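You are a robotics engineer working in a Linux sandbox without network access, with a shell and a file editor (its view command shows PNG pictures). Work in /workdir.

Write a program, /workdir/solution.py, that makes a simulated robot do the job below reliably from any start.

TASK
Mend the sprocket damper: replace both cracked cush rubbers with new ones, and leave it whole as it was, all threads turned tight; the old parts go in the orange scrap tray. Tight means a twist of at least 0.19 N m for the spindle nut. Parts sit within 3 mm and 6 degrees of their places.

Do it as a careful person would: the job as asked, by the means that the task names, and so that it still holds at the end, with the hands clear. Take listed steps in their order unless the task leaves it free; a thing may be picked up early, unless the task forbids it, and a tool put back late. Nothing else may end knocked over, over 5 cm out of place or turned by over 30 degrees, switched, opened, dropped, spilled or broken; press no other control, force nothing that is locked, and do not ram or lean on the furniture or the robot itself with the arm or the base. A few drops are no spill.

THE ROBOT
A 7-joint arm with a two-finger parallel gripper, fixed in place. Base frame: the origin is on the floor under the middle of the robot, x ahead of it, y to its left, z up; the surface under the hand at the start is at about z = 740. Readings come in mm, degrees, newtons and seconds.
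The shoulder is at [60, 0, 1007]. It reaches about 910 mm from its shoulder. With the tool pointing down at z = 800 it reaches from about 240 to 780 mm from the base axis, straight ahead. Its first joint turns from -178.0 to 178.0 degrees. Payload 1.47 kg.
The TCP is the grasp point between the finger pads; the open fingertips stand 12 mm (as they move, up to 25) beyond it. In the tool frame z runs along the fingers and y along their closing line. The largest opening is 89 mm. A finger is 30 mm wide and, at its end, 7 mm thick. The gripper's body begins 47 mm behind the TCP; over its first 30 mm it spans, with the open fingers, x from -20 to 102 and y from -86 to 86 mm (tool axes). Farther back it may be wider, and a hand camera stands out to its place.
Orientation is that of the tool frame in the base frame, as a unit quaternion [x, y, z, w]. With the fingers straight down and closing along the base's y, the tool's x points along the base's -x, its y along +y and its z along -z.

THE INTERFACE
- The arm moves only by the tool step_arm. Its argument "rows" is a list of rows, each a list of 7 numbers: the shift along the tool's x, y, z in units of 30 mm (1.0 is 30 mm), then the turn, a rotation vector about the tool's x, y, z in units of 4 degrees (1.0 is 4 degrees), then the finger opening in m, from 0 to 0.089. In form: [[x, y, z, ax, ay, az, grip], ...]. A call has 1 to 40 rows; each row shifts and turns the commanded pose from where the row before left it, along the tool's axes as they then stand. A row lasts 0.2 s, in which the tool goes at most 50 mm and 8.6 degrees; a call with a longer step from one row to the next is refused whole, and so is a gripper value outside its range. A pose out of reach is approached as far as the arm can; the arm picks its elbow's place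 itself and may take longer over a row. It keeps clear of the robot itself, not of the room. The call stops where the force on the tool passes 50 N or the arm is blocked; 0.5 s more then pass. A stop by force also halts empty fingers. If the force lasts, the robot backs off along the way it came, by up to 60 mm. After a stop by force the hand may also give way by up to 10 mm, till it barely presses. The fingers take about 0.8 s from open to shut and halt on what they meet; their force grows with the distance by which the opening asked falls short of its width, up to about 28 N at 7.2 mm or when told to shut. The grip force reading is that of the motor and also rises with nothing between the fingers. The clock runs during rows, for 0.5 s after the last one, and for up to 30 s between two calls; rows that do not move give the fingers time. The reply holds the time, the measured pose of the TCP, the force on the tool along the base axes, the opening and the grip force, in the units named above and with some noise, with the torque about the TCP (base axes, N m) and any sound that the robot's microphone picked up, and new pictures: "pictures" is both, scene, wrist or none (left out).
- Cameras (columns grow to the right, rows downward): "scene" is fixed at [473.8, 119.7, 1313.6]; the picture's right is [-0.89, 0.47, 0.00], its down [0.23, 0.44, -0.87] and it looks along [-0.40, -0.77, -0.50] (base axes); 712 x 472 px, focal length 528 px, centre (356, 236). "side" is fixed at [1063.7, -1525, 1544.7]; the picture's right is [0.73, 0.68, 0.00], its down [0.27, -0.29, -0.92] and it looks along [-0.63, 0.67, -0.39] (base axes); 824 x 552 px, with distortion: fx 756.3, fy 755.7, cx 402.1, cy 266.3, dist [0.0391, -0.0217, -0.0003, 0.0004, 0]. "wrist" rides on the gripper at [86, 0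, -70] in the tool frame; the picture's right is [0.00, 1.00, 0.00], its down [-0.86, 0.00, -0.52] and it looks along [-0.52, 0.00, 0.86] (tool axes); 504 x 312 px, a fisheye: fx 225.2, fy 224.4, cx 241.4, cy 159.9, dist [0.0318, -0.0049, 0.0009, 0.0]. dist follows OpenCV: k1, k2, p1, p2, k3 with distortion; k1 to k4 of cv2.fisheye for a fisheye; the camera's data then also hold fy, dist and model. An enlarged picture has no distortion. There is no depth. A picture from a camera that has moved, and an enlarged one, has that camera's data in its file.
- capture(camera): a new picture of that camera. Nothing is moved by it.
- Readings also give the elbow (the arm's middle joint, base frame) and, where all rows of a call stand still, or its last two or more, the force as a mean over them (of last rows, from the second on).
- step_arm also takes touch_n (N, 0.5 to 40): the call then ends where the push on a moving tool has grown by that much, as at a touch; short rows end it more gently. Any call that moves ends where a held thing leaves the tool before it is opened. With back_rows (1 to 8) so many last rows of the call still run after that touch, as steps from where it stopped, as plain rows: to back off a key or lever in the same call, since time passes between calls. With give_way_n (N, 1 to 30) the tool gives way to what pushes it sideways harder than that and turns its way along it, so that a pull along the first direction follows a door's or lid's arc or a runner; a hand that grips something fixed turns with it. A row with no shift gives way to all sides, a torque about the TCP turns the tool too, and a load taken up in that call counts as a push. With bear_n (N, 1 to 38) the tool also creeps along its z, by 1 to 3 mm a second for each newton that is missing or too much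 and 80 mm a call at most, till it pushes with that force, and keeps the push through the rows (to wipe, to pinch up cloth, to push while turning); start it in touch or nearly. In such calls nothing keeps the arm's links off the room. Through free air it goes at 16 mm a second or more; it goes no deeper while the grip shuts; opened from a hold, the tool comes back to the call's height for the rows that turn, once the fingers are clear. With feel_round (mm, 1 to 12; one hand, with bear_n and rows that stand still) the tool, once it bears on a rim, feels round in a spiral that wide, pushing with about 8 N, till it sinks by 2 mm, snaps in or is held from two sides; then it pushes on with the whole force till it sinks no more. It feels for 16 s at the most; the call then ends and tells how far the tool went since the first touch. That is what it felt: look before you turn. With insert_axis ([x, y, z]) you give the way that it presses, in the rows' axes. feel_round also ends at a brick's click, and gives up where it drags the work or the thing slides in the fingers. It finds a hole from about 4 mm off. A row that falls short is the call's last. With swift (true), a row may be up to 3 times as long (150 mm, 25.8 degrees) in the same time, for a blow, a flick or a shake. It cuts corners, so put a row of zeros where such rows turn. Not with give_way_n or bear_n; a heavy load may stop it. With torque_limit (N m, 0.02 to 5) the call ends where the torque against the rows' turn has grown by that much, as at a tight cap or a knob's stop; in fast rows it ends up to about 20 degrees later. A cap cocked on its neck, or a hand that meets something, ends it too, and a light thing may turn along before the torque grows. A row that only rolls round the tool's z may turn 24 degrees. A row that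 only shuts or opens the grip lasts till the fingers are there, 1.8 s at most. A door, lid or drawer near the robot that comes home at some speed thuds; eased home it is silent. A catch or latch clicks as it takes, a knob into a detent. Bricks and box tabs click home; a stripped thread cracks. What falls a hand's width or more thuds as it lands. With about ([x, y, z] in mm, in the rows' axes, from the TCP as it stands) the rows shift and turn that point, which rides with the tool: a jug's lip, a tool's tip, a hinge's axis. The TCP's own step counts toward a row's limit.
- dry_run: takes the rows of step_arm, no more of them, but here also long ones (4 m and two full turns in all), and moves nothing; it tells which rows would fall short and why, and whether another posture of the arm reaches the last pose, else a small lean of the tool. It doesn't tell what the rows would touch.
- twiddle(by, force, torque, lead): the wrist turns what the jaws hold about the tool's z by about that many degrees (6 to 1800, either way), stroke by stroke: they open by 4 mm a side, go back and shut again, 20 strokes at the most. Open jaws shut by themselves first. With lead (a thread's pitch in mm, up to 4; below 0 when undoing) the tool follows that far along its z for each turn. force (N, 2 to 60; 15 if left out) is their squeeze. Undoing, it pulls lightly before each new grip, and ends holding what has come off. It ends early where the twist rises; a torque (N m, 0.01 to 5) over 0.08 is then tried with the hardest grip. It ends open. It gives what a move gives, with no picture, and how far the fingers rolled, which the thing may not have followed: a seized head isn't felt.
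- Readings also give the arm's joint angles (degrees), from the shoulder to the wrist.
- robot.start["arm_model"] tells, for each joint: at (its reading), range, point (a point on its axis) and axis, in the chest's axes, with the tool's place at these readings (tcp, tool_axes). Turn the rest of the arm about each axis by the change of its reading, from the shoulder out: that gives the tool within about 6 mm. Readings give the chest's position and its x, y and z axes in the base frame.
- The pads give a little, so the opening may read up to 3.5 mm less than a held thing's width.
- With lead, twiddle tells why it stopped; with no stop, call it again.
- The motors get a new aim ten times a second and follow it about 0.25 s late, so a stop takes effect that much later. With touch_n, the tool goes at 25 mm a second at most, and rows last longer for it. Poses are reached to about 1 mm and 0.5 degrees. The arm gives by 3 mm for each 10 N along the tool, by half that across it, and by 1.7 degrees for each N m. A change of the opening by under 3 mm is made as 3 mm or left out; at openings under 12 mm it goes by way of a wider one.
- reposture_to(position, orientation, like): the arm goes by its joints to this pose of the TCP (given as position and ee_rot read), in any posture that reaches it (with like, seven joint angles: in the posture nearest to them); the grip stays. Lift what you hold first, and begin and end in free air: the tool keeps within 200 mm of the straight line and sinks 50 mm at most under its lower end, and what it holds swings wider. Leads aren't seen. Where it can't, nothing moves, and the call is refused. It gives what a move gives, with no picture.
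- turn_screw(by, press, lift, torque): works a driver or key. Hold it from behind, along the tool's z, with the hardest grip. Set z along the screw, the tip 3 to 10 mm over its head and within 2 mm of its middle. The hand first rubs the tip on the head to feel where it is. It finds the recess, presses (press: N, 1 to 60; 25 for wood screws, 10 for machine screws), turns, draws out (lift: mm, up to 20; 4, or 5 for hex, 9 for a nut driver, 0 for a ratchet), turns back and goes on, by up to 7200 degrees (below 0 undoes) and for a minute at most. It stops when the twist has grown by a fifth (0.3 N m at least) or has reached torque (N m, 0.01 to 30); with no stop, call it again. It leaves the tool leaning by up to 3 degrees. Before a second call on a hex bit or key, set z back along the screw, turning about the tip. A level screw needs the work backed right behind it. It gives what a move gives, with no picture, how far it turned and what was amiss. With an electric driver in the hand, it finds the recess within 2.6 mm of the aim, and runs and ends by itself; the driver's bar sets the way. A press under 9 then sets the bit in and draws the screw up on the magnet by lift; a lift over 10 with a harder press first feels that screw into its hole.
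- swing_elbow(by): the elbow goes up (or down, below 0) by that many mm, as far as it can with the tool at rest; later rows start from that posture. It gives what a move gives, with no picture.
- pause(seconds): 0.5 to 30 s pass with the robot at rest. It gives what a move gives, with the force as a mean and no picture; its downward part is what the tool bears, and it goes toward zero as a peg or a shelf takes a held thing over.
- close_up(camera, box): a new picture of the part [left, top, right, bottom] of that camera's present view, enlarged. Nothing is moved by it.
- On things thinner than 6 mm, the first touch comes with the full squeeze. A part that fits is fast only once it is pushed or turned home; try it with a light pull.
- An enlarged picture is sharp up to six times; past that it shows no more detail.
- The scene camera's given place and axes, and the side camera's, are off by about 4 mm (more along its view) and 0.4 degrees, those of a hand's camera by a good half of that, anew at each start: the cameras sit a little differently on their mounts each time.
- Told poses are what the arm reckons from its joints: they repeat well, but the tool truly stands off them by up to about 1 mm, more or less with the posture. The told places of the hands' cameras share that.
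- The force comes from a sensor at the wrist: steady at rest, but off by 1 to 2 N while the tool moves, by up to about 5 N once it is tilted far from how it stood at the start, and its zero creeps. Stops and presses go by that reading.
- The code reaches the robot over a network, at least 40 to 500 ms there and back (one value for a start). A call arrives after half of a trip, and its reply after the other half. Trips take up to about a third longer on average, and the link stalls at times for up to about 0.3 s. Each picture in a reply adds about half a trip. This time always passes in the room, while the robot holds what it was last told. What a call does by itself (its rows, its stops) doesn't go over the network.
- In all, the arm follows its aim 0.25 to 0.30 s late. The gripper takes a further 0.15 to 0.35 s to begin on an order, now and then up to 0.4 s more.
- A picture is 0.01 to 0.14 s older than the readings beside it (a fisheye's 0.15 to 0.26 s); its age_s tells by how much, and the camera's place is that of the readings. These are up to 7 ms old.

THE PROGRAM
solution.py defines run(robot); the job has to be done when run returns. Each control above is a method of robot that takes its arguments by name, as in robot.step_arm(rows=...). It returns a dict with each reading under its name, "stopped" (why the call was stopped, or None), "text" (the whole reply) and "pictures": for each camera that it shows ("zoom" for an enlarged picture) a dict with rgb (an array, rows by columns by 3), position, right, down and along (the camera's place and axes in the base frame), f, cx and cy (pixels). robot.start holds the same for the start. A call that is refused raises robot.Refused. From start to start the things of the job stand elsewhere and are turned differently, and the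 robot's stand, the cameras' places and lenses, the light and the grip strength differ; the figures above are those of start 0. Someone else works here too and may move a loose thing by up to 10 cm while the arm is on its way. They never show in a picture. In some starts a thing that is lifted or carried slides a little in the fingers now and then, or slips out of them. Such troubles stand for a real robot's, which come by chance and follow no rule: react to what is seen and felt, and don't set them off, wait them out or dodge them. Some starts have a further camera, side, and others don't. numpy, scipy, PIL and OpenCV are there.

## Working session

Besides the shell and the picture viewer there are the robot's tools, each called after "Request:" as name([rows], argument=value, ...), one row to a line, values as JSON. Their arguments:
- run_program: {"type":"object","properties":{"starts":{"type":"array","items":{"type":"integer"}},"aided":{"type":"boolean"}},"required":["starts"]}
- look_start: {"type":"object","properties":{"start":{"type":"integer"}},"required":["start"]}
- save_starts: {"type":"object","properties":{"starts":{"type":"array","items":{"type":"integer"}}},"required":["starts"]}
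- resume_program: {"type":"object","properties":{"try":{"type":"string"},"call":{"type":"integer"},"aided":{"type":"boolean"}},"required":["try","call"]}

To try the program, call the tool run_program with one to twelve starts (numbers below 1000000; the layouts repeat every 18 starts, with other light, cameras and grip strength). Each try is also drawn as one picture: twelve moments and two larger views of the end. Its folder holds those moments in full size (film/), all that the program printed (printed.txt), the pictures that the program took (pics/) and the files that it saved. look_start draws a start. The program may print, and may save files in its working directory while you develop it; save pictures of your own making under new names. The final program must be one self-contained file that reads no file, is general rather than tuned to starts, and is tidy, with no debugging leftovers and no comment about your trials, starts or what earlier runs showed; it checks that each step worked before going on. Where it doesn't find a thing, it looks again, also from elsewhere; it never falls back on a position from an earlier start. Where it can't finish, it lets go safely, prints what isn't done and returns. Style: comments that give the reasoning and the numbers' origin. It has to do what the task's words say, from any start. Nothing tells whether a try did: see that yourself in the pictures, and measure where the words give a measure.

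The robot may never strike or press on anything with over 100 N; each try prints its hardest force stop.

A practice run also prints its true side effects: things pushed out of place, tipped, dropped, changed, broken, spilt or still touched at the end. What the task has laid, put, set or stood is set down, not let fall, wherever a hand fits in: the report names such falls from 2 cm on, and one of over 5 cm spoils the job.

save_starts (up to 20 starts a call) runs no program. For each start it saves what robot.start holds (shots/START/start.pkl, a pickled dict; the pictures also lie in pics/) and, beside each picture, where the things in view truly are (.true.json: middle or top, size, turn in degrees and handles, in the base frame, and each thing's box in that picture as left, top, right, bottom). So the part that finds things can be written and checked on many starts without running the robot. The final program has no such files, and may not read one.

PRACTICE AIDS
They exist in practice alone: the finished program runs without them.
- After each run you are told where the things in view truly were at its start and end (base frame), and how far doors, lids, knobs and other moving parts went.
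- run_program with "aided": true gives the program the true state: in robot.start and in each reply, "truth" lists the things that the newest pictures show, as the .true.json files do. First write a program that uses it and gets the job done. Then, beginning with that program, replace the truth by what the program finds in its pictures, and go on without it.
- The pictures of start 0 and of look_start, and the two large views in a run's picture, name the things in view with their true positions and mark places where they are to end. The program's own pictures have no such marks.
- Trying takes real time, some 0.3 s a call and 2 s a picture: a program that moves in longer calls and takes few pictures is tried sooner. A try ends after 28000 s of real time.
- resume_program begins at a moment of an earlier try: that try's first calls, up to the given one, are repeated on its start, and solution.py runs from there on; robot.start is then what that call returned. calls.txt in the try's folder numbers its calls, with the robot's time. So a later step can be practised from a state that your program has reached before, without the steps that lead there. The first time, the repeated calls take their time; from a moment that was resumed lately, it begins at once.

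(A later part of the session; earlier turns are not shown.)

```bash
cd /workdir && wc -l runs/057_start179/log.txt; head -5 runs/057_start179/log.txt | cut -c1-260; cat runs/057_start179/printed.txt | cut -c1-200 | tail -30; cat dev/spy.py; cat dev/far.py
```

```text
320 runs/057_start179/log.txt
> survey #0 t0
      #1 t2 step 6  [325.2, 562.1, 1060.2] F [-0.2, 0.0, 0.2] gap 88.9 0.0 q1 -1 q7 -134.7 ez 1222  
      #3 t4 step 5  [329.1, 563.1, 962.0] F [0.1, 0.1, 0.1] gap 0.0 18.2 q1 +1 q7 -135.4 ez 1229  
      #4 t6 step 5 {'touch_n': 3} [329.0, 563.0, 940.3] F [-0.2, 0.2, 0.1] gap 0.0 18.7 q1 +1 q7 -135.3 ez 1227  
      #5 t8 step 14 {'touch_n': 2} [329.0, 563.2, 930.8] F [-0.2, -0.1, 0.5] gap 0.0 18.5 q1 +0 q7 -135.3 ez 1227 row 9: TOUCH now lies on the row's line, as far along as the 
nut: the place is out of reach
washer: it slipped out of the fingers
washer: the fingers shut to 0.0 mm
washer: stopped in row 2: the held thing left the tool; the commanded pose is now the measured one
washer: something is in the way
washer: the arm fell short of its aim
washer: something is in the way
washer: something is in the way
washer: the arm fell short of its aim
washer: something is in the way
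washer: something is in the way
washer: something is in the way
washer: something is in the way
washer: the arm fell short of its aim
Not done: the washer could not be brought to its place. the new rubber is not fitted; the new rubber is not fitted; the carrier is not fitted; the spacer is not fitted; the washer is not fitted; the n

# ---------------- dev logging ----------------
import pickle, traceback, functools, time
np.set_printoptions(precision=1, suppress=True, linewidth=200)
_LOG = open('log.txt', 'w'); _DATA = []
def L(*a): _print(*a, file=_LOG, flush=True)
_print = print
def print(*a, **k):
    L('!!', *a); _print(*a, **k)
class Spy:
    def __init__(s, robot): s.r = robot; s.start = robot.start; s.truth = robot.start.get('truth', []); s.t = 0; s.n = 0; s.Refused = robot.Refused
    def __getattr__(s, name):
        def call(**kw):
            r = getattr(s.r, name)(**kw); s.n += 1
            if 'truth' in r: s.truth = r['truth']
            if 't' in r:
                s.t = r['t']; s.last = r
                opts = {k: v for k, v in kw.items() if k != 'rows'}
                extra = ' | '.join(x for x in r['text'].split('\n') if not x.startswith('stopped') and x.split(':')[0] not in ('t','position','ee_rot','ft_force','wrist_torque','finger_gap','gripper_force','joint angles','elbow','chest position','chest axes','stopped','mean force',"joints allow a turn about the tool's z of"))
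                L('      #%d t%.0f' % (s.n, s.t), name[:4], len(kw.get('rows', [])), opts or '', r['position'], 'F', r['ft_force'], 'gap', r['finger_gap'], r['gripper_force'], 'q1 %+.0f' % (r['joint angles'][0] - azimuth(np.array(r['position']))), 'q7', r['joint angles'][6], 'ez %d' % r['elbow'][2], (r['stopped'] or '').replace('stopped in ', '').replace('the force on the tool changed by as much as was asked; the commanded pose', 'TOUCH')[:60], extra.replace('stopped','')[:160])
            return r
        return call
_S = None
_NAMES = {'nut': 'spindle nut', 'washer': 'spindle washer', 'spacer': 'wheel spacer', 'carrier': 'sprocket carrier', 'new rubber': 'black cush', 'cracked rubber': 'cracked cush'}
def _true(name, near):
    T = [t for t in _S.truth if _NAMES.get(name, name) in t['name'] and 'centre' in t]
    return min(T, key=lambda t: norm(np.array(t['centre']) - near)) if T else None
def _wrap(cls, name, after=None, quiet=False):
    f = getattr(cls, name)
    @functools.wraps(f)
    def g(self, *a, **k):
        if not quiet: L('>', name, *[x.name for x in a if isinstance(x, Part)], '#%d t%.0f' % (_S.n, _S.t))
        r = f(self, *a, **k)
        if after: after(self, r, *a)
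        return r
    setattr(cls, name, g)
def _survey(s, r):
    b = s.bench; t = _true('carrier', at(b.hub, 840))
    L('  SURVEY z %.1f' % b.z, 'mount', s.eye.mount.round(2), 'hub', b.hub, t and b.hub - t['centre'][:2], 'tray', b.tray, 'spares', [(p.pose[:2], p.place) for p in r[1]])
_sightings = sightings; _LAST = []
def sightings(*a, **k):
    r = _sightings(*a, **k); _LAST[:] = r; return r
_sight = Scout.sight
def _sight2(s, part):
    try: _sight(s, part); ok = True
    except Trouble: ok = False; raise
    finally:
        t = _true(part.name, part.middle)
        L('  SIGHT', part.name, 'scores %.2f %.2f' % (_LAST[0][1], _LAST[1][1]) if len(_LAST) > 1 else _LAST, part.pose if ok else 'none', t and ('true', t['centre'], t['tilt'], 'err', part.pose[:2] - t['centre'][:2]))
Scout.sight = _sight2
def _tilt(r): return np.degrees(np.arccos(min(1, abs(r[2, 2]))))
def _guesses(s, r, part, views, stand):
    t = _true(part.name, at(stand, 760))
    L('  GUESS', part.name, 'stand', stand, ' | '.join('%.2f %s t%.0f' % (sc, m, _tilt(rot)) for sc, m, rot in r[:4]), t and ('true', t['centre'], t['tilt']))
    _DATA.append(dict(tag='far', name=part.name, pics=[v.picture for v in views], mount=s.eye.mount, truth=t, stand=stand, bench=dict(plate=s.bench.plate, hub=s.bench.hub, tray=s.bench.tray, parts=[(p.name, p.pose.copy(), p.place, p.seat, p is part) for p in s.bench.parts])))
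_refined = Solid.refined; _R = []
def _ref(self, views, m, r):
    out = _refined(self, views, m, r); _R[:] = [out, views, m, r]; return out
Solid.refined = _ref
def _placed(b, r, part, middle, rotation):
    t = _true(part.name, middle)
    L('  FOUND', part.name, 'score %.2f' % _R[0][0], part.place, middle, 'tilt %.0f' % _tilt(rotation), t and ('true', t['centre'], t['tilt'], 'err', middle - t['centre']))
    _DATA.append(dict(tag='near', name=part.name, pics=[v.picture for v in _R[1]], truth=t, guess=_R[2:], out=_R[0]))
for _n in 'find slide take_off pick_up salvage park scrap fit press_home check_scrap stand_down'.split(): _wrap(Job, _n)
for _n in 'hunt find_tray'.split(): _wrap(Scout, _n)
_wrap(Scout, 'sight_on_seat', lambda s, r, p, f: L('  FOUND ON SEAT', p.name, r, p.pose, 'seat', p.seat, 'score %.2f' % _LAST[0][1]))
_wrap(Scout, 'survey', _survey); _wrap(Scout, 'guesses', _guesses, True); _wrap(Bench, 'place', _placed, True)
_wrap(Arm, 'wipe', lambda h, r, s, p: L('  salvage WAY OUT', s), True)
_wrap(Job, 'best_heading', lambda j, r, *a: L('  HEAD %.0f room %.0f' % r, a[1]), True)
_wrap(Hand, 'close_on', lambda h, r, *a: L('  GRIP gap', h.gap, 'offset', h.offset, 'tilt', h.tilt), True)
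_wrap(Arm, 'feel_height', lambda h, r, xy, e, m: L('  FELT %.1f' % (r - e)), True)
_wrap(Scout, 'cracked_rubbers', lambda s, r, *a: L('  RUBBERS', [(p.pose[:2], (_true('cracked rubber', p.pose[:3]) or {}).get('centre')) for p in r]))
_run = run
def run(robot):
    global _S
    _S = Spy(robot)
    try: _run(_S)
    except Exception: L(traceback.format_exc()); _print(traceback.format_exc()[-600:])
    finally:
        for d in _DATA: d['pics'] = [{**p, 'rgb': cv2.imencode('.jpg', p['rgb'], [cv2.IMWRITE_JPEG_QUALITY, 97])[1]} for p in d['pics']]
        pickle.dump(_DATA, open('data.pkl', 'wb'))

# ---------------- dev: leave parts in hard places ----------------
PLAN = {'nut': ['far'], 'washer': ['far'], 'spacer': ['far'], 'new rubber': ['far']}
_rng = None; _left = {}; _flip = []
def _hard(j, part, how):
    h, b, rng = j.hand, j.bench, _rng
    side = turned(b.back, 90); pts = b.xy.reshape(-1, 2); far = norm(pts - SHOULDER[:2]); r = part.kind.radius
    free = b.clearance(at(pts, b.z + 1), part); inside = b.inside.ravel(); leaf = b.before_leaflet.ravel()
    tray = off_oblong(pts, b.tray, *TRAY_SIZE)
    ok = {'far': (abs(far - {'nut': 845, 'washer': 815, 'spacer': 800}.get(part.name, 830)) < 4) & (free > 40) & (inside > 45) & (leaf > 60) & (tray > 0),
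          'wall': (abs(free - r - 2) < 2) & (inside > r + 2) & (leaf < 50) & (far < 720) & (tray > 0),
          'behind': (abs((pts - b.hub) @ b.back - 100) < 3) & (abs((pts - b.hub) @ side) < 50),
          'corner': (abs(abs(turned(pts - b.tray[:2], -b.tray[3])) - np.array(TRAY_SIZE) / 2 + r + 6).max(1) < 3) & (far < 760),
          'flip': norm(pts - b.parking(part)) < 1}[how]
    if not ok.any(): return L('  DROP impossible', how)
    xy = pts[rng.choice(np.flatnonzero(ok))]
    if how == 'flip':
        heading = max(azimuth(xy) + np.array([-90, 90]), key=lambda a: unit(a) @ (b.hub - xy))
        h.travel(at(xy, b.z + TRAVEL), heading); lean = at(unit(heading - 90), 0) * 66
        h.move(at(xy, b.z + TRAVEL + 20) - attitude(heading, lean) @ h.offset, heading, lean)
        h.move(at(xy, b.z + 30) - attitude(heading, lean) @ h.offset, heading, lean, touch=4); _flip.append(1)
    else:
        lean = None
        for z in range(1, 190, 8):
            heading, room = j.best_heading(part, at(xy, b.z + z))
            if room > 3: break
        h.travel(at(xy, b.z + z + 50), heading); h.foot_to(at(xy, b.z + z + 2), step=5, touch=3)
    L('  DROP', part.name, how, h.foot)
    h.jaws(part.kind.opening); h.send([np.zeros(6)] * 5); h.reckon(part); part.place = 'lost'
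    h.rise(b.z + 230, touch=10); j.setbacks = 0
    raise Trouble('DROP')
_place = Bench.place
def _place2(b, part, middle, rotation):
    _place(b, part, middle, rotation)
    if _flip and norm(part.lean) > 80: part.lean = -part.lean
Bench.place = _place2
def _dropping(name):
    f = getattr(Job, name)
    def g(j, part):
        global _rng
        if _rng is None: _rng = np.random.default_rng(int(abs(j.bench.hub[0]) * 1000))
        todo = _left.setdefault(part.name, list(PLAN.get(part.name, [])))
        if todo and j.square and (name == 'fit' or len(todo) == len(PLAN[part.name])): _hard(j, part, todo.pop(0))
        if name == 'fit' and part.kind is NUT: j.scout.eye.wide(); L('  DROP? nut tilt', (_true('nut', j.hand.foot) or {}).get('tilt'))
        return f(j, part)
    setattr(Job, name, g)
_dropping('park'); _dropping('fit')
```

```bash
cd /workdir && grep -n "slipped" runs/057_start179/log.txt; awk 'NR>=135 && NR<=260' runs/057_start179/log.txt | cut -c1-230
```

```text
50:!! washer: it slipped out of the fingers
      #135 t425 step 17  [306.5, 641.8, 985.3] F [-0.1, 0.4, 0.7] gap 88.9 0.0 q1 +4 q7 114.8 ez 1188  
      #136 t426 step 2  [306.5, 641.9, 984.9] F [0.0, 0.1, 0.6] gap 88.9 0.1 q1 +4 q7 115.0 ez 1185  
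  GUESS washer stand [281.2 674.7] 0.38 [265.5 730.9 767.3] t15 | 0.36 [409.3 669.4 753.7] t7 | 0.33 [204.9 624.5 768.5] t20 | 0.25 [284.4 650.4 764.7] t73 ('true', [411.0, 673.0, 742.0], 0)
      #138 t430 step 4  [272.8, 713.0, 964.8] F [0.1, 0.1, 0.5] gap 88.9 0.0 q1 +4 q7 116.6 ez 1176  
      #139 t431 step 2  [273.1, 712.6, 964.9] F [-0.2, 0.0, 0.6] gap 88.9 0.0 q1 +4 q7 116.6 ez 1177  
      #141 t435 step 16  [265.8, 731.9, 963.2] F [-0.3, 0.2, 0.6] gap 88.9 0.0 q1 -8 q7 5.4 ez 1171  
      #142 t436 step 2  [265.7, 731.9, 963.5] F [-0.2, 0.2, 0.7] gap 88.9 0.1 q1 -8 q7 5.5 ez 1171  
      #144 t440 step 16  [249.4, 719.3, 964.8] F [0.0, 0.3, 0.8] gap 88.9 0.1 q1 -17 q7 -107.1 ez 1166  
      #145 t441 step 2  [249.3, 719.3, 964.8] F [-0.2, 0.2, 0.7] gap 88.9 0.1 q1 -17 q7 -107.1 ez 1166  
      #147 t443 step 7  [390.7, 661.6, 964.4] F [-0.5, 0.4, 0.8] gap 88.9 0.1 q1 -17 q7 -108.4 ez 1170  
      #148 t444 step 2  [391.5, 661.2, 965.0] F [-0.3, 0.3, 0.8] gap 88.9 0.1 q1 -17 q7 -108.4 ez 1170  
      #150 t448 step 16  [411.5, 673.1, 964.0] F [-0.3, 0.3, 0.8] gap 88.9 0.1 q1 -6 q7 4.6 ez 1172  
      #151 t450 step 2  [411.2, 673.0, 964.0] F [-0.1, 0.2, 0.7] gap 88.9 0.0 q1 -6 q7 4.7 ez 1175  
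      #153 t454 step 16  [413.3, 650.2, 964.5] F [-0.2, 0.0, 0.6] gap 88.9 0.0 q1 +5 q7 116.1 ez 1177  
      #154 t455 step 2  [413.2, 650.2, 964.7] F [-0.2, 0.1, 0.6] gap 88.9 0.1 q1 +5 q7 116.0 ez 1177  
  FOUND washer score 0.95 loose [411.3 674.5 740.7] tilt 1 ('true', [411.0, 673.0, 742.0], 0, 'err', array([ 0.3,  1.5, -1.3]))
> pick_up washer #155 t455
  HEAD 425 room -17 [411.3 674.5 740.1]
> salvage washer #155 t455
> slide washer #155 t455
      #156 t457 step 2  [411.2, 664.4, 965.9] F [-0.2, -0.1, 0.5] gap 0.0 18.4 q1 -2 q7 111.9 ez 1179  
      #157 t464 step 36 {'touch_n': 5} [411.3, 665.2, 815.1] F [1.6, 1.9, 1.2] gap 0.0 18.8 q1 -2 q7 106.6 ez 1140 row 33: TOUCH now lies on the row's line, as far along as th 
!! washer: something is in the way
      #158 t470 step 14 {'touch_n': 20} [410.8, 665.6, 950.8] F [-0.2, 0.1, 0.5] gap 0.0 18.3 q1 -2 q7 111.6 ez 1177  
> find washer #158 t470
> hunt washer #158 t470
      #159 t471 step 1  [411.4, 665.8, 952.1] F [-0.2, 0.1, 0.5] gap 88.9 0.0 q1 -2 q7 111.6 ez 1177  
      #160 t473 step 5  [307.0, 642.2, 985.5] F [-0.1, 0.3, 0.5] gap 88.9 0.1 q1 +3 q7 115.5 ez 1186  
      #161 t474 step 2  [307.0, 642.2, 985.4] F [-0.1, 0.3, 0.6] gap 88.9 0.0 q1 +3 q7 115.5 ez 1186  
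      #163 t478 step 17  [291.1, 703.8, 983.1] F [-0.1, 0.1, 0.4] gap 88.9 0.1 q1 -8 q7 5.1 ez 1184  
      #164 t480 step 2  [290.7, 705.1, 983.3] F [-0.3, 0.0, 0.5] gap 88.9 0.0 q1 -8 q7 5.2 ez 1182  
      #166 t484 step 17  [240.5, 663.8, 984.8] F [-0.6, 0.0, 0.7] gap 88.9 0.2 q1 -17 q7 -107.1 ez 1178  
      #167 t485 step 2  [241.0, 663.7, 984.8] F [-0.4, 0.3, 0.6] gap 88.9 0.1 q1 -17 q7 -107.0 ez 1178  
  GUESS washer stand [281.3 674.5] 0.38 [409.4 670.2 751.7] t5 | 0.38 [265.4 730.7 767.3] t15 | 0.35 [202.4 621.  767.1] t24 | 0.32 [215.9 616.8 758.6] t71 ('true', [411.0, 673.0, 742.0], 0)
      #169 t490 step 7  [391.9, 662.7, 965.3] F [-0.5, 0.0, 0.7] gap 88.9 0.1 q1 -16 q7 -108.7 ez 1165  
      #170 t491 step 2  [391.7, 662.6, 964.8] F [-0.3, 0.1, 0.6] gap 88.9 0.1 q1 -16 q7 -108.6 ez 1165  
      #172 t495 step 16  [411.5, 673.3, 963.9] F [-0.4, 0.2, 0.7] gap 88.9 0.1 q1 -6 q7 4.5 ez 1174  
      #173 t496 step 2  [411.5, 673.1, 963.7] F [-0.5, 0.0, 0.6] gap 88.9 0.0 q1 -6 q7 4.3 ez 1174  
      #175 t500 step 16  [412.4, 651.2, 964.3] F [-0.4, 0.4, 0.6] gap 88.9 0.1 q1 +5 q7 116.1 ez 1177  
      #176 t501 step 2  [413.4, 651.5, 964.6] F [-0.3, 0.1, 0.8] gap 88.9 0.0 q1 +5 q7 116.1 ez 1174  
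  FOUND washer score 0.96 loose [411.3 674.7 740.7] tilt 1 ('true', [411.0, 673.0, 742.0], 0, 'err', array([ 0.3,  1.7, -1.3]))
> pick_up washer #177 t501
  HEAD 415 room -13 [411.3 674.7 740.1]
> salvage washer #177 t501
> slide washer #177 t501
      #178 t507 step 25  [407.1, 671.6, 963.5] F [-0.6, 0.0, 0.3] gap 0.0 16.0 q1 -9 q7 -63.3 ez 1156  
      #179 t515 step 36 {'touch_n': 5} [408.7, 671.1, 792.6] F [1.4, 3.8, -0.2] gap 0.0 16.3 q1 -7 q7 -61.9 ez 1083 row 36: TOUCH now lies on the row's line, as far along as th 
!! washer: something is in the way
      #180 t520 step 16 {'touch_n': 20} [412.4, 679.3, 902.1] F [-0.3, 0.2, 0.4] gap 0.0 16.9 q1 -2 q7 -67.2 ez 1071  out of reach, approached as far as the arm can: row 12 (row 12: the arm is stretched; short by 11.0 mm and 0.0 d
!! washer: the arm fell short of its aim
      #181 t523 step 5 {'touch_n': 20} [412.6, 679.3, 951.0] F [-0.5, 0.5, 0.0] gap 0.0 16.3 q1 -7 q7 -64.1 ez 1148  
> find washer #181 t523
> hunt washer #181 t523
      #182 t524 step 1  [412.2, 679.3, 953.1] F [-0.3, 0.2, 0.4] gap 88.9 0.0 q1 -7 q7 -63.2 ez 1155  
      #183 t527 step 10  [241.7, 663.3, 985.6] F [-0.2, 0.2, 0.5] gap 88.9 0.0 q1 -15 q7 -108.3 ez 1181  
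      #184 t528 step 2  [240.9, 663.6, 984.1] F [-0.3, 0.4, 0.3] gap 88.9 0.0 q1 -15 q7 -108.2 ez 1179  
      #186 t532 step 17  [291.5, 704.7, 984.1] F [-0.4, 0.3, 0.4] gap 88.9 0.0 q1 -6 q7 3.7 ez 1183  
      #187 t533 step 2  [291.5, 704.6, 984.1] F [-0.5, 0.4, 0.5] gap 88.9 0.3 q1 -6 q7 3.5 ez 1183  
      #189 t538 step 17  [306.8, 642.3, 985.2] F [-0.6, 0.3, 0.0] gap 88.9 0.0 q1 +4 q7 114.9 ez 1189  
      #190 t539 step 2  [306.7, 642.4, 984.7] F [-0.5, 0.3, 0.4] gap 88.9 0.0 q1 +4 q7 114.9 ez 1186  
  GUESS washer stand [281.3 674.7] 0.40 [203.7 624.2 766.3] t20 | 0.38 [409.3 669.6 753. ] t6 | 0.36 [265.5 730.9 767.9] t15 | 0.28 [326.3 666.  751.5] t41 ('true', [411.0, 673.0, 742.0], 0)
      #192 t543 step 4  [215.1, 613.5, 964.8] F [-0.1, -0.1, 0.4] gap 88.9 0.0 q1 +4 q7 117.1 ez 1222  
      #193 t544 step 2  [213.3, 614.7, 965.9] F [-0.4, 0.4, 0.5] gap 88.9 0.0 q1 +4 q7 116.5 ez 1221  
      #195 t548 step 15  [206.9, 638.5, 966.6] F [-0.4, -0.2, 0.6] gap 88.9 0.1 q1 -8 q7 3.9 ez 1196  
      #196 t549 step 2  [206.9, 638.5, 966.5] F [-0.3, 0.2, 0.3] gap 88.9 0.1 q1 -8 q7 4.5 ez 1196  
      #198 t553 step 16  [189.6, 619.9, 965.7] F [-0.5, 0.3, 0.1] gap 88.9 0.2 q1 -22 q7 -108.2 ez 1212  
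      #199 t554 step 2  [189.8, 619.9, 965.8] F [-0.5, 0.3, 0.5] gap 88.9 0.0 q1 -22 q7 -108.1 ez 1212  
      #201 t557 step 9  [390.2, 661.9, 964.1] F [-0.3, 0.5, 0.4] gap 88.9 0.1 q1 -15 q7 -109.8 ez 1167  
      #202 t558 step 2  [391.9, 661.8, 965.0] F [-0.3, 0.2, 0.5] gap 88.9 0.0 q1 -14 q7 -109.3 ez 1167  
      #204 t562 step 16  [411.6, 673.4, 964.1] F [-0.4, 0.3, 0.2] gap 88.9 0.0 q1 -5 q7 3.6 ez 1175  
      #205 t563 step 2  [411.4, 673.4, 964.3] F [-0.2, 0.2, 0.4] gap 88.9 0.2 q1 -5 q7 3.4 ez 1175  
      #207 t567 step 16  [413.0, 650.7, 964.6] F [0.2, 0.3, 0.9] gap 88.9 0.0 q1 +6 q7 115.3 ez 1176  
      #208 t568 step 2  [413.0, 650.6, 964.1] F [-0.5, 0.2, 0.5] gap 88.9 0.0 q1 +6 q7 114.6 ez 1175  
  FOUND washer score 0.95 loose [411.3 674.5 740.8] tilt 0 ('true', [411.0, 673.0, 742.0], 0, 'err', array([ 0.3,  1.5, -1.2]))
> pick_up washer #209 t568
  HEAD 430 room -18 [411.3 674.5 740.1]
> salvage washer #209 t568
> slide washer #209 t568
      #210 t570 step 2  [411.6, 664.7, 964.1] F [-0.5, 0.4, 0.5] gap 0.0 19.5 q1 +0 q7 110.9 ez 1179  
      #211 t577 step 36 {'touch_n': 5} [411.8, 665.3, 814.6] F [1.3, 1.3, 1.4] gap 0.0 19.1 q1 -1 q7 105.2 ez 1139 row 33: TOUCH now lies on the row's line, as far along as th 
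!! washer: something is in the way
      #212 t584 step 14 {'touch_n': 20} [411.2, 664.5, 951.5] F [-0.5, 0.4, 0.5] gap 0.0 19.4 q1 -0 q7 110.6 ez 1178  
> find washer #212 t584
> hunt washer #212 t584
      #213 t585 step 1  [411.2, 665.3, 954.0] F [-0.2, 0.5, 0.7] gap 88.9 0.0 q1 -0 q7 110.7 ez 1178  
      #214 t587 step 5  [306.6, 642.1, 985.5] F [-0.5, 0.3, 0.4] gap 88.9 0.1 q1 +4 q7 114.8 ez 1185  
      #215 t588 step 2  [306.8, 642.1, 985.3] F [-0.4, 0.1, 0.5] gap 88.9 0.0 q1 +4 q7 114.8 ez 1185  
      #217 t592 step 17  [291.0, 703.7, 983.5] F [-0.3, 0.3, 0.4] gap 88.9 0.1 q1 -7 q7 4.2 ez 1185  
      #218 t593 step 2  [291.0, 703.8, 983.7] F [-0.3, 0.3, 0.5] gap 88.9 0.0 q1 -7 q7 4.1 ez 1185  
      #220 t597 step 17  [241.4, 663.3, 984.8] F [-0.4, 0.5, 0.5] gap 88.9 0.0 q1 -16 q7 -107.5 ez 1176  
      #221 t598 step 2  [241.6, 663.3, 984.9] F [-0.4, 0.4, 0.5] gap 88.9 0.0 q1 -16 q7 -107.6 ez 1176  
  GUESS washer stand [281.3 674.5] 0.40 [265.7 730.5 767.1] t12 | 0.37 [408.9 669.7 753.6] t7 | 0.36 [204.1 624.6 767.1] t21 | 0.33 [216.  616.4 755. ] t70 ('true', [411.0, 673.0, 742.0], 0)
      #223 t602 step 3  [249.4, 718.7, 964.4] F [-0.1, 0.3, 0.2] gap 88.9 0.0 q1 -17 q7 -107.8 ez 1169  
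      #224 t604 step 2  [249.9, 718.9, 964.6] F [-0.3, 0.3, 0.3] gap 88.9 0.0 q1 -17 q7 -107.9 ez 1168  
      #226 t608 step 16  [266.3, 732.2, 964.3] F [-0.2, 0.3, 0.5] gap 88.9 0.0 q1 -7 q7 4.9 ez 1172  
      #227 t609 step 2  [265.6, 732.4, 964.0] F [-0.3, 0.3, 0.4] gap 88.9 0.1 q1 -7 q7 4.7 ez 1170  
      #229 t613 step 16  [272.9, 711.9, 964.8] F [-0.3, 0.1, 0.5] gap 88.9 0.1 q1 +4 q7 116.1 ez 1179  
      #230 t614 step 2  [272.9, 711.9, 963.9] F [-0.5, 0.3, 0.4] gap 88.9 0.1 q1 +4 q7 116.1 ez 1179  
      #232 t616 step 7  [411.9, 651.0, 964.1] F [-0.7, 0.3, 0.4] gap 88.9 0.1 q1 +5 q7 115.4 ez 1174  
      #233 t617 step 2  [412.8, 650.3, 964.0] F [-0.3, 0.4, 0.5] gap 88.9 0.1 q1 +6 q7 115.4 ez 1175  
      #235 t621 step 16  [411.2, 672.6, 964.2] F [-0.4, 0.4, 0.3] gap 88.9 0.0 q1 -4 q7 3.1 ez 1175  
      #236 t622 step 2  [411.1, 672.7, 963.9] F [-0.5, 0.4, 0.3] gap 88.9 0.2 q1 -4 q7 3.2 ez 1175  
      #238 t626 step 16  [390.7, 662.3, 963.7] F [-0.3, 0.3, 0.6] gap 88.9 0.0 q1 -15 q7 -109.1 ez 1170  
      #239 t628 step 2  [391.0, 661.2, 964.8] F [-0.5, 0.5, 0.6] gap 88.9 0.0 q1 -15 q7 -109.3 ez 1169  
  FOUND washer score 0.95 loose [411.2 674.6 740.7] tilt 1 ('true', [411.0, 673.0, 742.0], 0, 'err', array([ 0.2,  1.6, -1.3]))
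> pick_up washer #240 t628
  HEAD 420 room -16 [411.2 674.6 740.1]
> salvage washer #240 t628
> slide washer #240 t628
      #241 t630 step 8  [410.9, 664.8, 964.7] F [-0.4, 0.4, 0.4] gap 0.0 19.5 q1 -18 q7 -72.0 ez 1174  
      #242 t637 step 36 {'touch_n': 5} [411.6, 665.8, 826.8] F [-0.1, 1.0, 0.8] gap 0.0 19.7 q1 -19 q7 -72.9 ez 1135 row 30: TOUCH now lies on the row's line, as far along as th 
!! washer: something is in the way
      #243 t643 step 13 {'touch_n': 20} [410.1, 665.3, 951.2] F [-0.3, 0.3, 0.4] gap 0.0 19.8 q1 -19 q7 -71.8 ez 1171  
> find washer #243 t643
> hunt washer #243 t643
      #244 t644 step 1  [410.1, 665.2, 953.0] F [-0.4, 0.3, 0.4] gap 88.9 0.1 q1 -19 q7 -71.8 ez 1171  
      #245 t647 step 10  [240.6, 664.7, 985.5] F [-0.5, 0.3, 0.7] gap 88.9 0.0 q1 -16 q7 -107.3 ez 1178  
      #246 t648 step 2  [241.0, 664.4, 985.5] F [-0.5, 0.4, 0.3] gap 88.9 0.1 q1 -16 q7 -107.3 ez 1178  
      #248 t652 step 17  [291.5, 704.7, 984.4] F [-0.6, 0.0, 0.2] gap 88.9 0.0 q1 -7 q7 4.8 ez 1182  
      #249 t653 step 2  [290.9, 704.8, 983.3] F [-0.7, 0.2, 0.1] gap 88.9 0.1 q1 -7 q7 4.7 ez 1182  
      #251 t657 step 17  [307.2, 642.3, 985.3] F [-0.2, 0.4, 0.8] gap 88.9 0.0 q1 +3 q7 115.6 ez 1186  
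      #252 t658 step 2  [306.9, 642.2, 985.0] F [-0.4, 0.3, 0.6] gap 88.9 0.0 q1 +3 q7 115.5 ez 1186  
  GUESS washer stand [281.2 674.6] 0.37 [202.9 621.4 767.6] t24 | 0.35 [265.4 730.8 767.6] t16 | 0.35 [408.5 669.4 755.3] t8 | 0.33 [216.6 618.2 758.6] t71 ('true', [411.0, 673.0, 742.0], 0)
      #254 t663 step 5  [212.8, 611.1, 965.6] F [-0.6, 0.3, 0.6] gap 88.9 0.0 q1 +3 q7 117.6 ez 1225  
      #255 t664 step 2  [213.2, 611.1, 965.3] F [-0.5, 0.3, 0.5] gap 88.9 0.1 q1 +3 q7 117.5 ez 1225  
      #257 t668 step 16  [206.8, 635.2, 966.0] F [-0.4, 0.2, 0.5] gap 88.9 0.0 q1 -9 q7 5.2 ez 1198  
```

```bash
cd /workdir && awk 'NR<135' runs/057_start179/log.txt | cut -c1-230 | sed -n '1,12p;36,112p'; ls runs/057_start179/film
```

```text
> survey #0 t0
      #1 t2 step 6  [325.2, 562.1, 1060.2] F [-0.2, 0.0, 0.2] gap 88.9 0.0 q1 -1 q7 -134.7 ez 1222  
      #3 t4 step 5  [329.1, 563.1, 962.0] F [0.1, 0.1, 0.1] gap 0.0 18.2 q1 +1 q7 -135.4 ez 1229  
      #4 t6 step 5 {'touch_n': 3} [329.0, 563.0, 940.3] F [-0.2, 0.2, 0.1] gap 0.0 18.7 q1 +1 q7 -135.3 ez 1227  
      #5 t8 step 14 {'touch_n': 2} [329.0, 563.2, 930.8] F [-0.2, -0.1, 0.5] gap 0.0 18.5 q1 +0 q7 -135.3 ez 1227 row 9: TOUCH now lies on the row's line, as far along as the 
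  FELT 0.1
      #6 t10 step 3  [329.2, 563.0, 970.4] F [-0.3, 0.0, -0.1] gap 0.0 18.2 q1 -0 q7 -135.1 ez 1230  
      #7 t11 step 4  [328.4, 563.2, 1010.3] F [0.0, 0.2, 0.0] gap 88.9 0.2 q1 -0 q7 -134.9 ez 1230  
      #11 t15 step 14  [329.2, 563.4, 1009.7] F [-0.3, 0.1, 0.1] gap 88.9 0.1 q1 +8 q7 -48.8 ez 1227  
      #15 t19 step 14  [328.8, 563.4, 1009.5] F [0.0, 0.0, 0.1] gap 88.9 0.1 q1 +17 q7 37.3 ez 1225  
      #19 t23 step 14  [328.8, 562.9, 1009.9] F [0.0, -0.3, 0.0] gap 88.9 0.1 q1 +26 q7 122.8 ez 1217  
  SURVEY z 740.1 mount [-0.3 -0.1  1.5  0.1  0.1  0.1] hub [328.5 563.2] [-0.5  1.2] tray [130.7 490.6 740.1  53.9] spares [(array([262.5, 729.7]), 'bench'), (array([201. , 621.7]), 'bench')]
  SIGHT nut scores 0.82 0.13 [140.5 615.7 740.1 -49.9] ('true', [141.0, 615.0, 747.0], 0, 'err', array([-0.5,  0.7]))
      #41 t239 step 12  [141.2, 614.8, 956.2] F [0.0, -0.1, 0.0] gap 40.2 0.0 q1 -31 q7 -122.5 ez 1213  
> take_off washer #41 t239
  HEAD 220 room 20 [328.5 563.2 882.1]
      #42 t242 step 8  [328.3, 563.2, 953.5] F [-0.5, 0.1, 0.1] gap 50.4 0.0 q1 -29 q7 -141.1 ez 1212  
      #43 t243 step 2  [329.2, 563.1, 952.3] F [-0.1, 0.1, 0.0] gap 50.4 0.1 q1 -29 q7 -141.0 ez 1212  
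      #44 t244 step 3  [328.8, 563.0, 923.1] F [-0.1, 0.0, 0.1] gap 50.4 0.0 q1 -30 q7 -140.2 ez 1209  
      #45 t246 step 6 {'touch_n': 4} [328.5, 563.2, 905.6] F [0.0, 0.1, 0.2] gap 50.4 0.1 q1 -30 q7 -139.7 ez 1205  
      #46 t248 step 1  [328.8, 562.9, 905.6] F [0.8, -0.4, 0.3] gap 34.3 23.5 q1 -30 q7 -139.7 ez 1205  
  GRIP gap 34.3 offset [ 0.1  0.4 23.5] tilt [-0.  0.  0.]
      #47 t250 step 10  [328.8, 563.0, 936.5] F [-0.1, 0.1, -0.2] gap 34.3 24.0 q1 -30 q7 -140.6 ez 1210  
      #48 t251 step 2  [328.2, 562.8, 951.2] F [0.0, 0.2, -0.1] gap 34.3 24.1 q1 -30 q7 -141.0 ez 1213  
  HEAD 65 room 22 [392.5 747.2 741.1]
      #49 t254 step 24  [355.0, 641.1, 949.8] F [-0.5, 0.5, 0.3] gap 0.0 18.7 q1 -19 q7 -73.2 ez 1196 row 11: the held thing left the tool; the commanded pose is  heard: thud
!! washer: it slipped out of the fingers
> find washer #49 t254
> hunt washer #49 t254
      #50 t256 step 1  [355.2, 640.9, 953.8] F [0.0, 0.3, 0.0] gap 88.9 0.0 q1 -19 q7 -73.3 ez 1197  
      #51 t258 step 6  [316.2, 640.3, 985.2] F [0.0, 0.2, 0.1] gap 88.9 0.0 q1 -17 q7 -106.7 ez 1173  
      #52 t259 step 2  [316.2, 640.3, 985.1] F [0.0, 0.2, 0.0] gap 88.9 0.0 q1 -17 q7 -106.6 ez 1173  
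      #54 t263 step 17  [370.4, 675.8, 984.0] F [-0.1, 0.2, 0.2] gap 88.9 0.0 q1 -9 q7 5.8 ez 1180  
      #55 t264 step 2  [370.4, 674.8, 983.8] F [0.0, 0.3, 0.0] gap 88.9 0.1 q1 -9 q7 5.6 ez 1180  
      #57 t268 step 17  [378.4, 611.2, 985.3] F [-0.3, 0.5, 0.4] gap 88.9 0.3 q1 +2 q7 116.1 ez 1185  
      #58 t269 step 2  [379.1, 611.5, 984.7] F [-0.3, 0.2, 0.3] gap 88.9 0.0 q1 +2 q7 115.9 ez 1183  
  GUESS washer stand [357.4 646.8] 0.87 [418.2 672.2 739.7] t1 | 0.87 [418.2 672.2 739.7] t1 | 0.31 [262.6 726.7 765.2] t9 | 0.26 [302.2 667.3 767.5] t69 ('true', [418.0, 671.0, 742.0], 0)
      #60 t273 step 3  [421.7, 652.3, 965.4] F [0.0, 0.1, 0.7] gap 88.9 0.0 q1 +2 q7 117.6 ez 1180  
      #61 t274 step 2  [421.4, 652.6, 963.5] F [0.0, 0.1, 0.0] gap 88.9 0.1 q1 +2 q7 117.7 ez 1180  
      #63 t278 step 16  [417.7, 671.0, 964.0] F [0.2, -0.1, 0.1] gap 88.9 0.1 q1 -9 q7 6.4 ez 1171  
      #64 t279 step 2  [417.6, 671.0, 963.9] F [0.1, 0.1, 0.3] gap 88.9 0.0 q1 -9 q7 6.3 ez 1171  
      #66 t283 step 16  [400.2, 664.4, 964.8] F [-0.3, 0.2, 0.0] gap 88.9 0.0 q1 -18 q7 -107.0 ez 1164  
      #67 t284 step 2  [399.2, 663.1, 964.2] F [0.2, 0.2, 0.1] gap 88.9 0.0 q1 -19 q7 -106.6 ez 1167  
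  FOUND washer score 0.95 loose [418.5 672.3 741.4] tilt 1 ('true', [418.0, 671.0, 742.0], 0, 'err', array([ 0.5,  1.3, -0.6]))
> pick_up washer #68 t284
  HEAD 420 room -16 [418.5 672.3 740.1]
> salvage washer #68 t284
      #69 t288 step 13  [418.8, 666.8, 964.7] F [0.2, 0.2, 0.4] gap 50.0 0.0 q1 -14 q7 -24.7 ez 1157  
      #70 t296 step 35 {'touch_n': 5} [419.0, 667.4, 793.8] F [0.2, 0.2, 0.5] gap 50.0 0.0 q1 -12 q7 -26.0 ez 1087  
      #71 t297 step 2  [419.0, 667.2, 793.4] F [0.1, 0.1, 0.4] gap 50.0 0.0 q1 -12 q7 -26.0 ez 1087  
      #72 t298 step 2  [419.0, 667.2, 793.4] F [0.1, 0.0, 0.3] gap 50.0 0.1 q1 -12 q7 -26.0 ez 1087  
      #73 t299 step 2  [419.0, 667.2, 793.4] F [0.0, 0.0, 0.6] gap 50.0 0.0 q1 -12 q7 -26.0 ez 1087  
      #74 t303 step 18 {'touch_n': 2} [419.1, 674.8, 766.1] F [0.2, -0.2, 0.9] gap 50.0 0.1 q1 -11 q7 -26.1 ez 1063 row 17: TOUCH now lies on the row's line, as far along as th 
      #75 t305 step 1  [419.2, 675.5, 771.4] F [0.1, 0.1, 1.1] gap 0.0 17.7 q1 -11 q7 -25.7 ez 1069 row 1: the held thing left the tool; the commanded pose is n 
!! washer: the fingers shut to 0.0 mm
      #76 t306 step 19 {'touch_n': 20} [419.5, 674.8, 782.0] F [0.2, 0.2, -0.1] gap 0.0 17.4 q1 -11 q7 -25.6 ez 1075 row 2: the held thing left the tool; the commanded pose is n 
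!! washer: stopped in row 2: the held thing left the tool; the commanded pose is now the measured one
      #77 t313 step 17 {'touch_n': 20} [419.1, 674.6, 952.0] F [-0.1, 0.0, 0.1] gap 0.0 17.4 q1 -13 q7 -25.2 ez 1152  
> find washer #77 t313
> hunt washer #77 t313
      #78 t314 step 1  [418.9, 674.5, 953.4] F [0.0, 0.4, 0.1] gap 88.5 0.1 q1 -13 q7 -24.9 ez 1152  
      #79 t318 step 15  [248.7, 661.7, 984.4] F [0.1, 0.3, -0.2] gap 88.5 0.0 q1 -18 q7 -106.3 ez 1175  
      #80 t319 step 2  [248.6, 662.0, 984.5] F [0.2, 0.1, 0.2] gap 88.5 0.0 q1 -18 q7 -106.2 ez 1175  
      #82 t323 step 17  [298.1, 701.3, 983.4] F [0.3, -0.2, 0.0] gap 88.5 0.0 q1 -10 q7 6.2 ez 1184  
      #83 t324 step 2  [297.9, 701.3, 984.1] F [0.0, 0.1, 0.1] gap 88.5 0.0 q1 -10 q7 6.2 ez 1184  
      #85 t329 step 17  [313.7, 639.6, 985.0] F [0.0, 0.2, 0.3] gap 88.5 0.0 q1 +1 q7 116.6 ez 1185  
      #86 t330 step 2  [313.8, 639.7, 985.0] F [0.0, 0.2, 0.0] gap 88.5 0.0 q1 +1 q7 116.4 ez 1185  
  GUESS washer stand [288.5 672.3] 0.41 [203.9 624.3 766.4] t19 | 0.41 [400.7 672.3 755.7] t79 | 0.38 [409.2 669.5 753.2] t7 | 0.37 [265.8 730.5 767.8] t14 ('true', [411.0, 673.0, 742.0], 0)
      #88 t334 step 5  [213.8, 615.3, 965.7] F [0.1, 0.4, 0.5] gap 88.5 0.1 q1 -0 q7 119.4 ez 1222  
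      #89 t335 step 2  [214.3, 615.3, 965.4] F [0.2, -0.1, 0.3] gap 88.5 0.0 q1 -0 q7 118.9 ez 1220  
      #91 t339 step 16  [207.4, 638.6, 965.3] F [-0.3, 0.3, 0.1] gap 88.5 0.1 q1 -11 q7 6.2 ez 1195  
      #92 t340 step 2  [207.3, 638.6, 965.7] F [0.1, 0.1, 0.1] gap 88.5 0.0 q1 -11 q7 6.4 ez 1195  
      #94 t344 step 16  [190.3, 619.7, 965.9] F [0.0, 0.2, 0.0] gap 88.5 0.1 q1 -26 q7 -106.0 ez 1206  
      #95 t345 step 2  [190.0, 619.6, 966.0] F [-0.1, 0.2, 0.1] gap 88.5 0.1 q1 -26 q7 -106.0 ez 1206  
      #97 t348 step 8  [383.5, 663.9, 964.6] F [-0.3, 0.4, 0.2] gap 88.5 0.0 q1 -18 q7 -107.4 ez 1165  
      #98 t349 step 2  [383.4, 663.7, 964.3] F [0.0, 0.1, 0.2] gap 88.5 0.0 q1 -19 q7 -106.9 ez 1170  
      #100 t353 step 16  [402.9, 675.4, 963.3] F [-0.1, 0.0, 0.1] gap 88.5 0.0 q1 -8 q7 6.3 ez 1176  
      #101 t354 step 2  [402.7, 675.5, 963.6] F [-0.1, 0.2, 0.2] gap 88.5 0.1 q1 -8 q7 6.2 ez 1176  
      #103 t358 step 16  [404.5, 653.5, 964.1] F [-0.2, -0.1, 0.3] gap 88.5 0.1 q1 +3 q7 116.9 ez 1178  
      #104 t359 step 2  [404.3, 653.4, 964.4] F [-0.1, 0.2, 0.2] gap 88.5 0.2 q1 +3 q7 116.9 ez 1180  
      #106 t361 step 6  [374.5, 525.4, 985.6] F [-0.2, 0.3, 0.2] gap 88.5 0.1 q1 +5 q7 114.8 ez 1240  
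      #107 t362 step 2  [374.5, 525.9, 985.8] F [0.0, 0.2, 0.3] gap 88.5 0.1 q1 +5 q7 114.8 ez 1239  
      #109 t366 step 16  [372.0, 594.5, 985.7] F [-0.3, -0.2, 0.5] gap 88.5 0.0 q1 -7 q7 4.2 ez 1182  
      #110 t367 step 2  [372.0, 594.4, 985.3] F [-0.2, 0.2, 0.2] gap 88.5 0.1 q1 -7 q7 4.1 ez 1182  
      #112 t371 step 16  [313.9, 558.1, 984.7] F [0.0, 0.1, 0.5] gap 88.5 0.0 q1 -25 q7 -106.8 ez 1230  
      #113 t372 step 2  [314.2, 558.1, 985.2] F [-0.1, 0.1, 0.6] gap 88.5 0.0 q1 -25 q7 -106.6 ez 1229  
  GUESS washer stand [353.5 559.7] 0.71 [411.3 673.8 739.4] t1 | 0.71 [411.3 673.8 739.4] t1 | 0.26 [410.8 664.1 756.1] t18 | 0.25 [315.8 664.  755.4] t77 ('true', [411.0, 673.0, 742.0], 0)
      #115 t377 step 6  [393.1, 665.6, 965.0] F [0.0, 0.5, 0.7] gap 88.5 0.1 q1 -16 q7 -107.6 ez 1166  
      #116 t378 step 2  [393.2, 665.1, 964.1] F [-0.3, 0.2, 0.3] gap 88.5 0.2 q1 -17 q7 -107.5 ez 1167  
00_0s.png
01_19s.png
02_85s.png
03_226s.png
04_268s.png
05_318s.png
06_353s.png
07_415s.png
08_490s.png
09_577s.png
10_677s.png
11_791s.png
```

```bash
cd /workdir && cat src/f_bench.py
```

```text
# ------------------------------------------------------------------------------------------------
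# A map of the bench: where it is bare, what stands on it, and where there is room

class Bench:
    CELL = 4

    def __init__(self, views, plate, hub):
        self.plate, self.hub, self.z = plate, hub, plate[2]
        self.tray, self.parts, self.shunned = None, [], []
        self.xy = grid(hub, 480, self.CELL)
        plans = [view.sample(at(self.xy, self.z)) for view in views]
        # The bench's colour is the one that prevails just outside the plate's corners.
        near = (norm(self.xy - hub) > 125) & (norm(self.xy - hub) < 170)
        tints = np.vstack([tint(rgb)[near & seen] for rgb, seen in plans])
        self.tint = np.median(tints, 0)
        for _ in range(4):
            self.tint = np.median(tints[norm(tints - self.tint) < 0.1], 0)
        self.bare = np.any([self.is_bare(cv2.blur(rgb, (3, 3))) & seen for rgb, seen in plans], 0)
        self.outline()

    def is_bare(self, rgb):
        """The bench is greenish. So is white paper once its red is over-exposed, hence the second test."""
        return (norm(tint(rgb) - self.tint) < 0.085) & (rgb[..., 0] < 235)

    def others(self, part):
        return [p for p in self.parts if p is not part and p.place not in ('hand', 'lost')]

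    def outline(self):
        """Find the usable top round the damper: what is bare, or lies under a known thing.
        The leaflet stands behind the plate, on the side where that top ends first."""
        top = self.bare | (off_oblong(self.xy, self.plate, PLATE_SIDE, PLATE_SIDE) < 8)
        if self.tray is not None:
            top |= off_oblong(self.xy, self.tray, *TRAY_SIZE) < 9
        for part in self.others(None):
            top |= norm(self.xy - part.pose[:2]) < part.kind.radius + 8
        labels, _ = ndimage.label(ndimage.binary_closing(ndimage.binary_opening(top), iterations=2))
        top = labels == labels[len(top) // 2, len(top) // 2]
        self.back = min(unit(self.plate[3] + 90.0 * np.arange(4)),
                        key=lambda way: top[norm(self.xy - self.hub - 200 * way) < 80].mean())
        before = top | ((self.xy - self.hub) @ self.back < 90)
        distance = ndimage.distance_transform_edt
        self.inside, self.before_leaflet = (self.CELL * (distance(a) - distance(~a)) for a in (top, before))

    def lookup(self, table, xy):
        cells = (xy - self.xy[0, 0]) / self.CELL
        return ndimage.map_coordinates(table, cells[:, ::-1].T, order=1, mode='nearest')

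    def off_leaflet(self, points):
        """Distance of points from the leaflet. Taken down along its slope, they can be looked up in the map."""
        height = points[:, 2] - self.z
        feet = points[:, :2] - np.outer(np.minimum(height, LEAFLET_TOP) * LEAFLET_DEPTH / LEAFLET_TOP, self.back)
        return np.maximum(0.8 * self.lookup(self.before_leaflet, feet) + 4, height - LEAFLET_TOP)

    def clearance(self, points, part, floor=-np.inf):
        """Distance of points from the known things other than part, below zero inside one.
        Things that don't rise above floor are left out."""
        xy, z = points[:, :2], points[:, 2]
        solids = [(off_oblong(xy, self.plate, PLATE_SIDE, PLATE_SIDE), self.z + PLATE_TOP),
                  (norm(xy - self.hub) - HUB_RADIUS, self.z + HUB_TOP),
                  (norm(xy - self.hub) - SPINDLE_RADIUS, self.z + SPINDLE_TOP),
                  (abs(off_oblong(xy, self.tray, *TRAY_SIZE)) - 2, self.z + TRAY_TOP)]
        for other in self.others(part):
            kind, beside, foot = other.kind, norm(xy - other.pose[:2]), other.pose[2]
            solids.append((beside - min(kind.radius, BOSS_RADIUS), foot + kind.height))
            if kind is CARRIER:
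                solids.append((beside - kind.radius, foot + DISC_TOP))
        return np.min([np.where((beside > 0) & (z > top), np.hypot(beside, z - top), np.maximum(beside, z - top))
                       for beside, top in solids if top > floor] + [np.full(len(z), 99)], 0)

    def room(self, position, rotation, gap, part, floor=-np.inf):
        """The least clearance of the hand from everything but part."""
        points = position + hand_points(gap) @ rotation.T
        return min(self.off_leaflet(points).min(), self.clearance(points, part, floor).min())

    def floors(self, part):
        """(middle, radius, height) of each raised level on which a fallen part can come to rest."""
        floors = [(self.hub, 110, self.z + PLATE_TOP), (self.tray[:2], 70, self.z + TRAY_FLOOR),
                  (self.hub, HUB_RADIUS, self.z + HUB_TOP), (self.hub, 10, self.z + THREAD_START)]
        for other in self.others(part):
            floors.append((other.pose[:2], BOSS_RADIUS, other.pose[2] + other.kind.height))
            if other.kind is CARRIER:
                floors.append((other.pose[:2], CARRIER.radius, other.pose[2] + DISC_TOP))
            elif other.kind is RUBBER and other.seat is not None and part.kind is CARRIER:
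                floors.append((self.hub, 30, other.pose[2] + RUBBER.height))
        return floors

    def fits(self, part, middle, rotation):
        """Whether a part could lie there; what is seen inside a known thing is an edge of that thing."""
        points = middle + 0.8 * part.kind.solid.points @ rotation.T
        return np.percentile(self.clearance(points, part), 25) > -2.5

    def place(self, part, middle, rotation):
        """Enter a part that has been found. The small ones look the same upside down."""
        yaw, lean = yaw_and_lean(rotation if rotation[2, 2] > 0 else rotation @ DOWNWARD)
        part.seen_at([*(middle - part.kind.height / 2 * UP), yaw], lean)
        if off_oblong(middle[:2], self.tray, *TRAY_SIZE) < -8 and middle[2] < self.z + TRAY_TOP:
            part.place = 'tray' if part.worn else 'astray'
        elif part.seat is not None and norm((part.pose - part.seat)[:3]) < 4 and norm(lean) < 8:
            part.place, part.lean, part.pose[:3] = 'hub', LEVEL, part.seat[:3]
        elif abs(part.pose[2] - self.z) < 3 and norm(lean) < 6:
            part.place, part.lean, part.pose[2] = 'loose', LEVEL, self.z
        else:
            part.place = 'astray'

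    def scrap_place(self, part):
        """A place in the tray with room for the fingers, from its walls and from what lies there."""
        spots = self.tray[:2] + turned(list(product((-32, -26, 26, 32), range(-20, 21, 10))), self.tray[3])
        taken = [p.pose[:2] for p in self.others(part) if p.place == 'tray'] + self.shunned
        return max(spots, key=lambda spot: min([norm(spot - xy) for xy in taken] + [52])
                   - 0.3 * norm(spot - self.tray[:2]) - 0.3 * max(norm(spot - SHOULDER[:2]) - STRETCH, 0))

    def ease(self, part):
        """Maps of how well the hand gets at a part in each place: the slack left to the open fingers, and a
        score that also favours being near the hub, well clear of the edge and the leaflet, and in easy reach."""
        xy = self.xy
        taken = [(p.pose[:2], p.kind.radius + 15 * (p.kind is CARRIER))
                 for p in self.others(part) if p.place in ('bench', 'loose', 'tray')]
        # The carrier needs the widest place, so that is kept free while the small parts are parked.
        taken += [(self.parking(p), CARRIER.radius + 15) for p in self.others(part)
                  if p.kind is CARRIER and p.place == 'hub']
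        beside = np.min([abs(off_oblong(xy, self.tray, *TRAY_SIZE))]
                        + [norm(xy - spot) - radius for spot, radius in taken], 0)
        plate = off_oblong(xy, self.plate, PLATE_SIDE, PLATE_SIDE)
        hub, far = norm(xy - self.hub) - HUB_RADIUS, norm(xy - SHOULDER[:2])
        if part.kind is CARRIER:
            # It stands on its pins, so its disc may overhang the low plate and the bench's edge.
            slack = np.min([beside - 82, hub - 82, plate - 55, self.inside - 55, self.before_leaflet - 65], 0)
            score = np.minimum(slack, 30) - 0.2 * np.maximum(far - 660, 0)
        else:
            # The hub, with the carrier on it, is tall enough to meet the gripper's body.
            slack = np.min([beside - 30, hub - 60, plate - 25, self.inside - 28], 0)
            score = (np.minimum(slack, 20) + 0.15 * np.minimum(self.inside, 90) - 0.15 * np.maximum(far - 600, 0)
                     + 0.2 * np.minimum(self.before_leaflet, 130) - np.maximum(far - 680, 0))
        return slack, score + 3 * np.minimum(slack - 10, 0) - 0.03 * hub

    def parking(self, part):
        xy = self.xy
        slack, score = self.ease(part)
        score -= sum(40 * (norm(xy - spot) < 35) for spot in self.shunned)
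        score[(slack < -4) | (off_oblong(xy, self.tray, *TRAY_SIZE) < 0)
              | (norm(xy - SHOULDER[:2]) > STRETCH - 10) | (norm(xy) < 300)] = -np.inf
        if score.max() == -np.inf:
            raise GiveUp(f'there is no free place for the {part.name}')
        return xy[np.unravel_index(score.argmax(), score.shape)]

    def ways_out(self, part, floor):
        """(merit, place) for the places to which a part can be slid in a straight line."""
        spots = part.pose[:2] + np.multiply.outer(np.arange(0, 111, 5), unit(np.arange(0, 360, 10))).reshape(-1, 2)
        free = np.minimum(self.clearance(at(spots, floor + 1), part, floor + 2), self.lookup(self.inside, spots))
        least = np.minimum.accumulate(free.reshape(-1, 36)).ravel()
        length = norm(spots - spots[0])
        passable = (least > min(free[0], part.kind.radius) - 3) & (length > 12)
        merit = 0.3 * self.lookup(self.ease(part)[1], spots) - 0.02 * length
        return list(zip(merit[passable], spots[passable]))

    def stands(self, near):
        """Places to search from, in rings round near, as far as they lie over the bench and within reach."""
        spots = near + np.vstack([(0, 0), 130 * unit(np.arange(0, 360, 60)), 260 * unit(np.arange(15, 360, 30))])
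        return spots[(self.lookup(self.inside, spots) > -30) & (norm(spots) > 290)
                     & (norm(spots - SHOULDER[:2]) < STRETCH + 50)]
```

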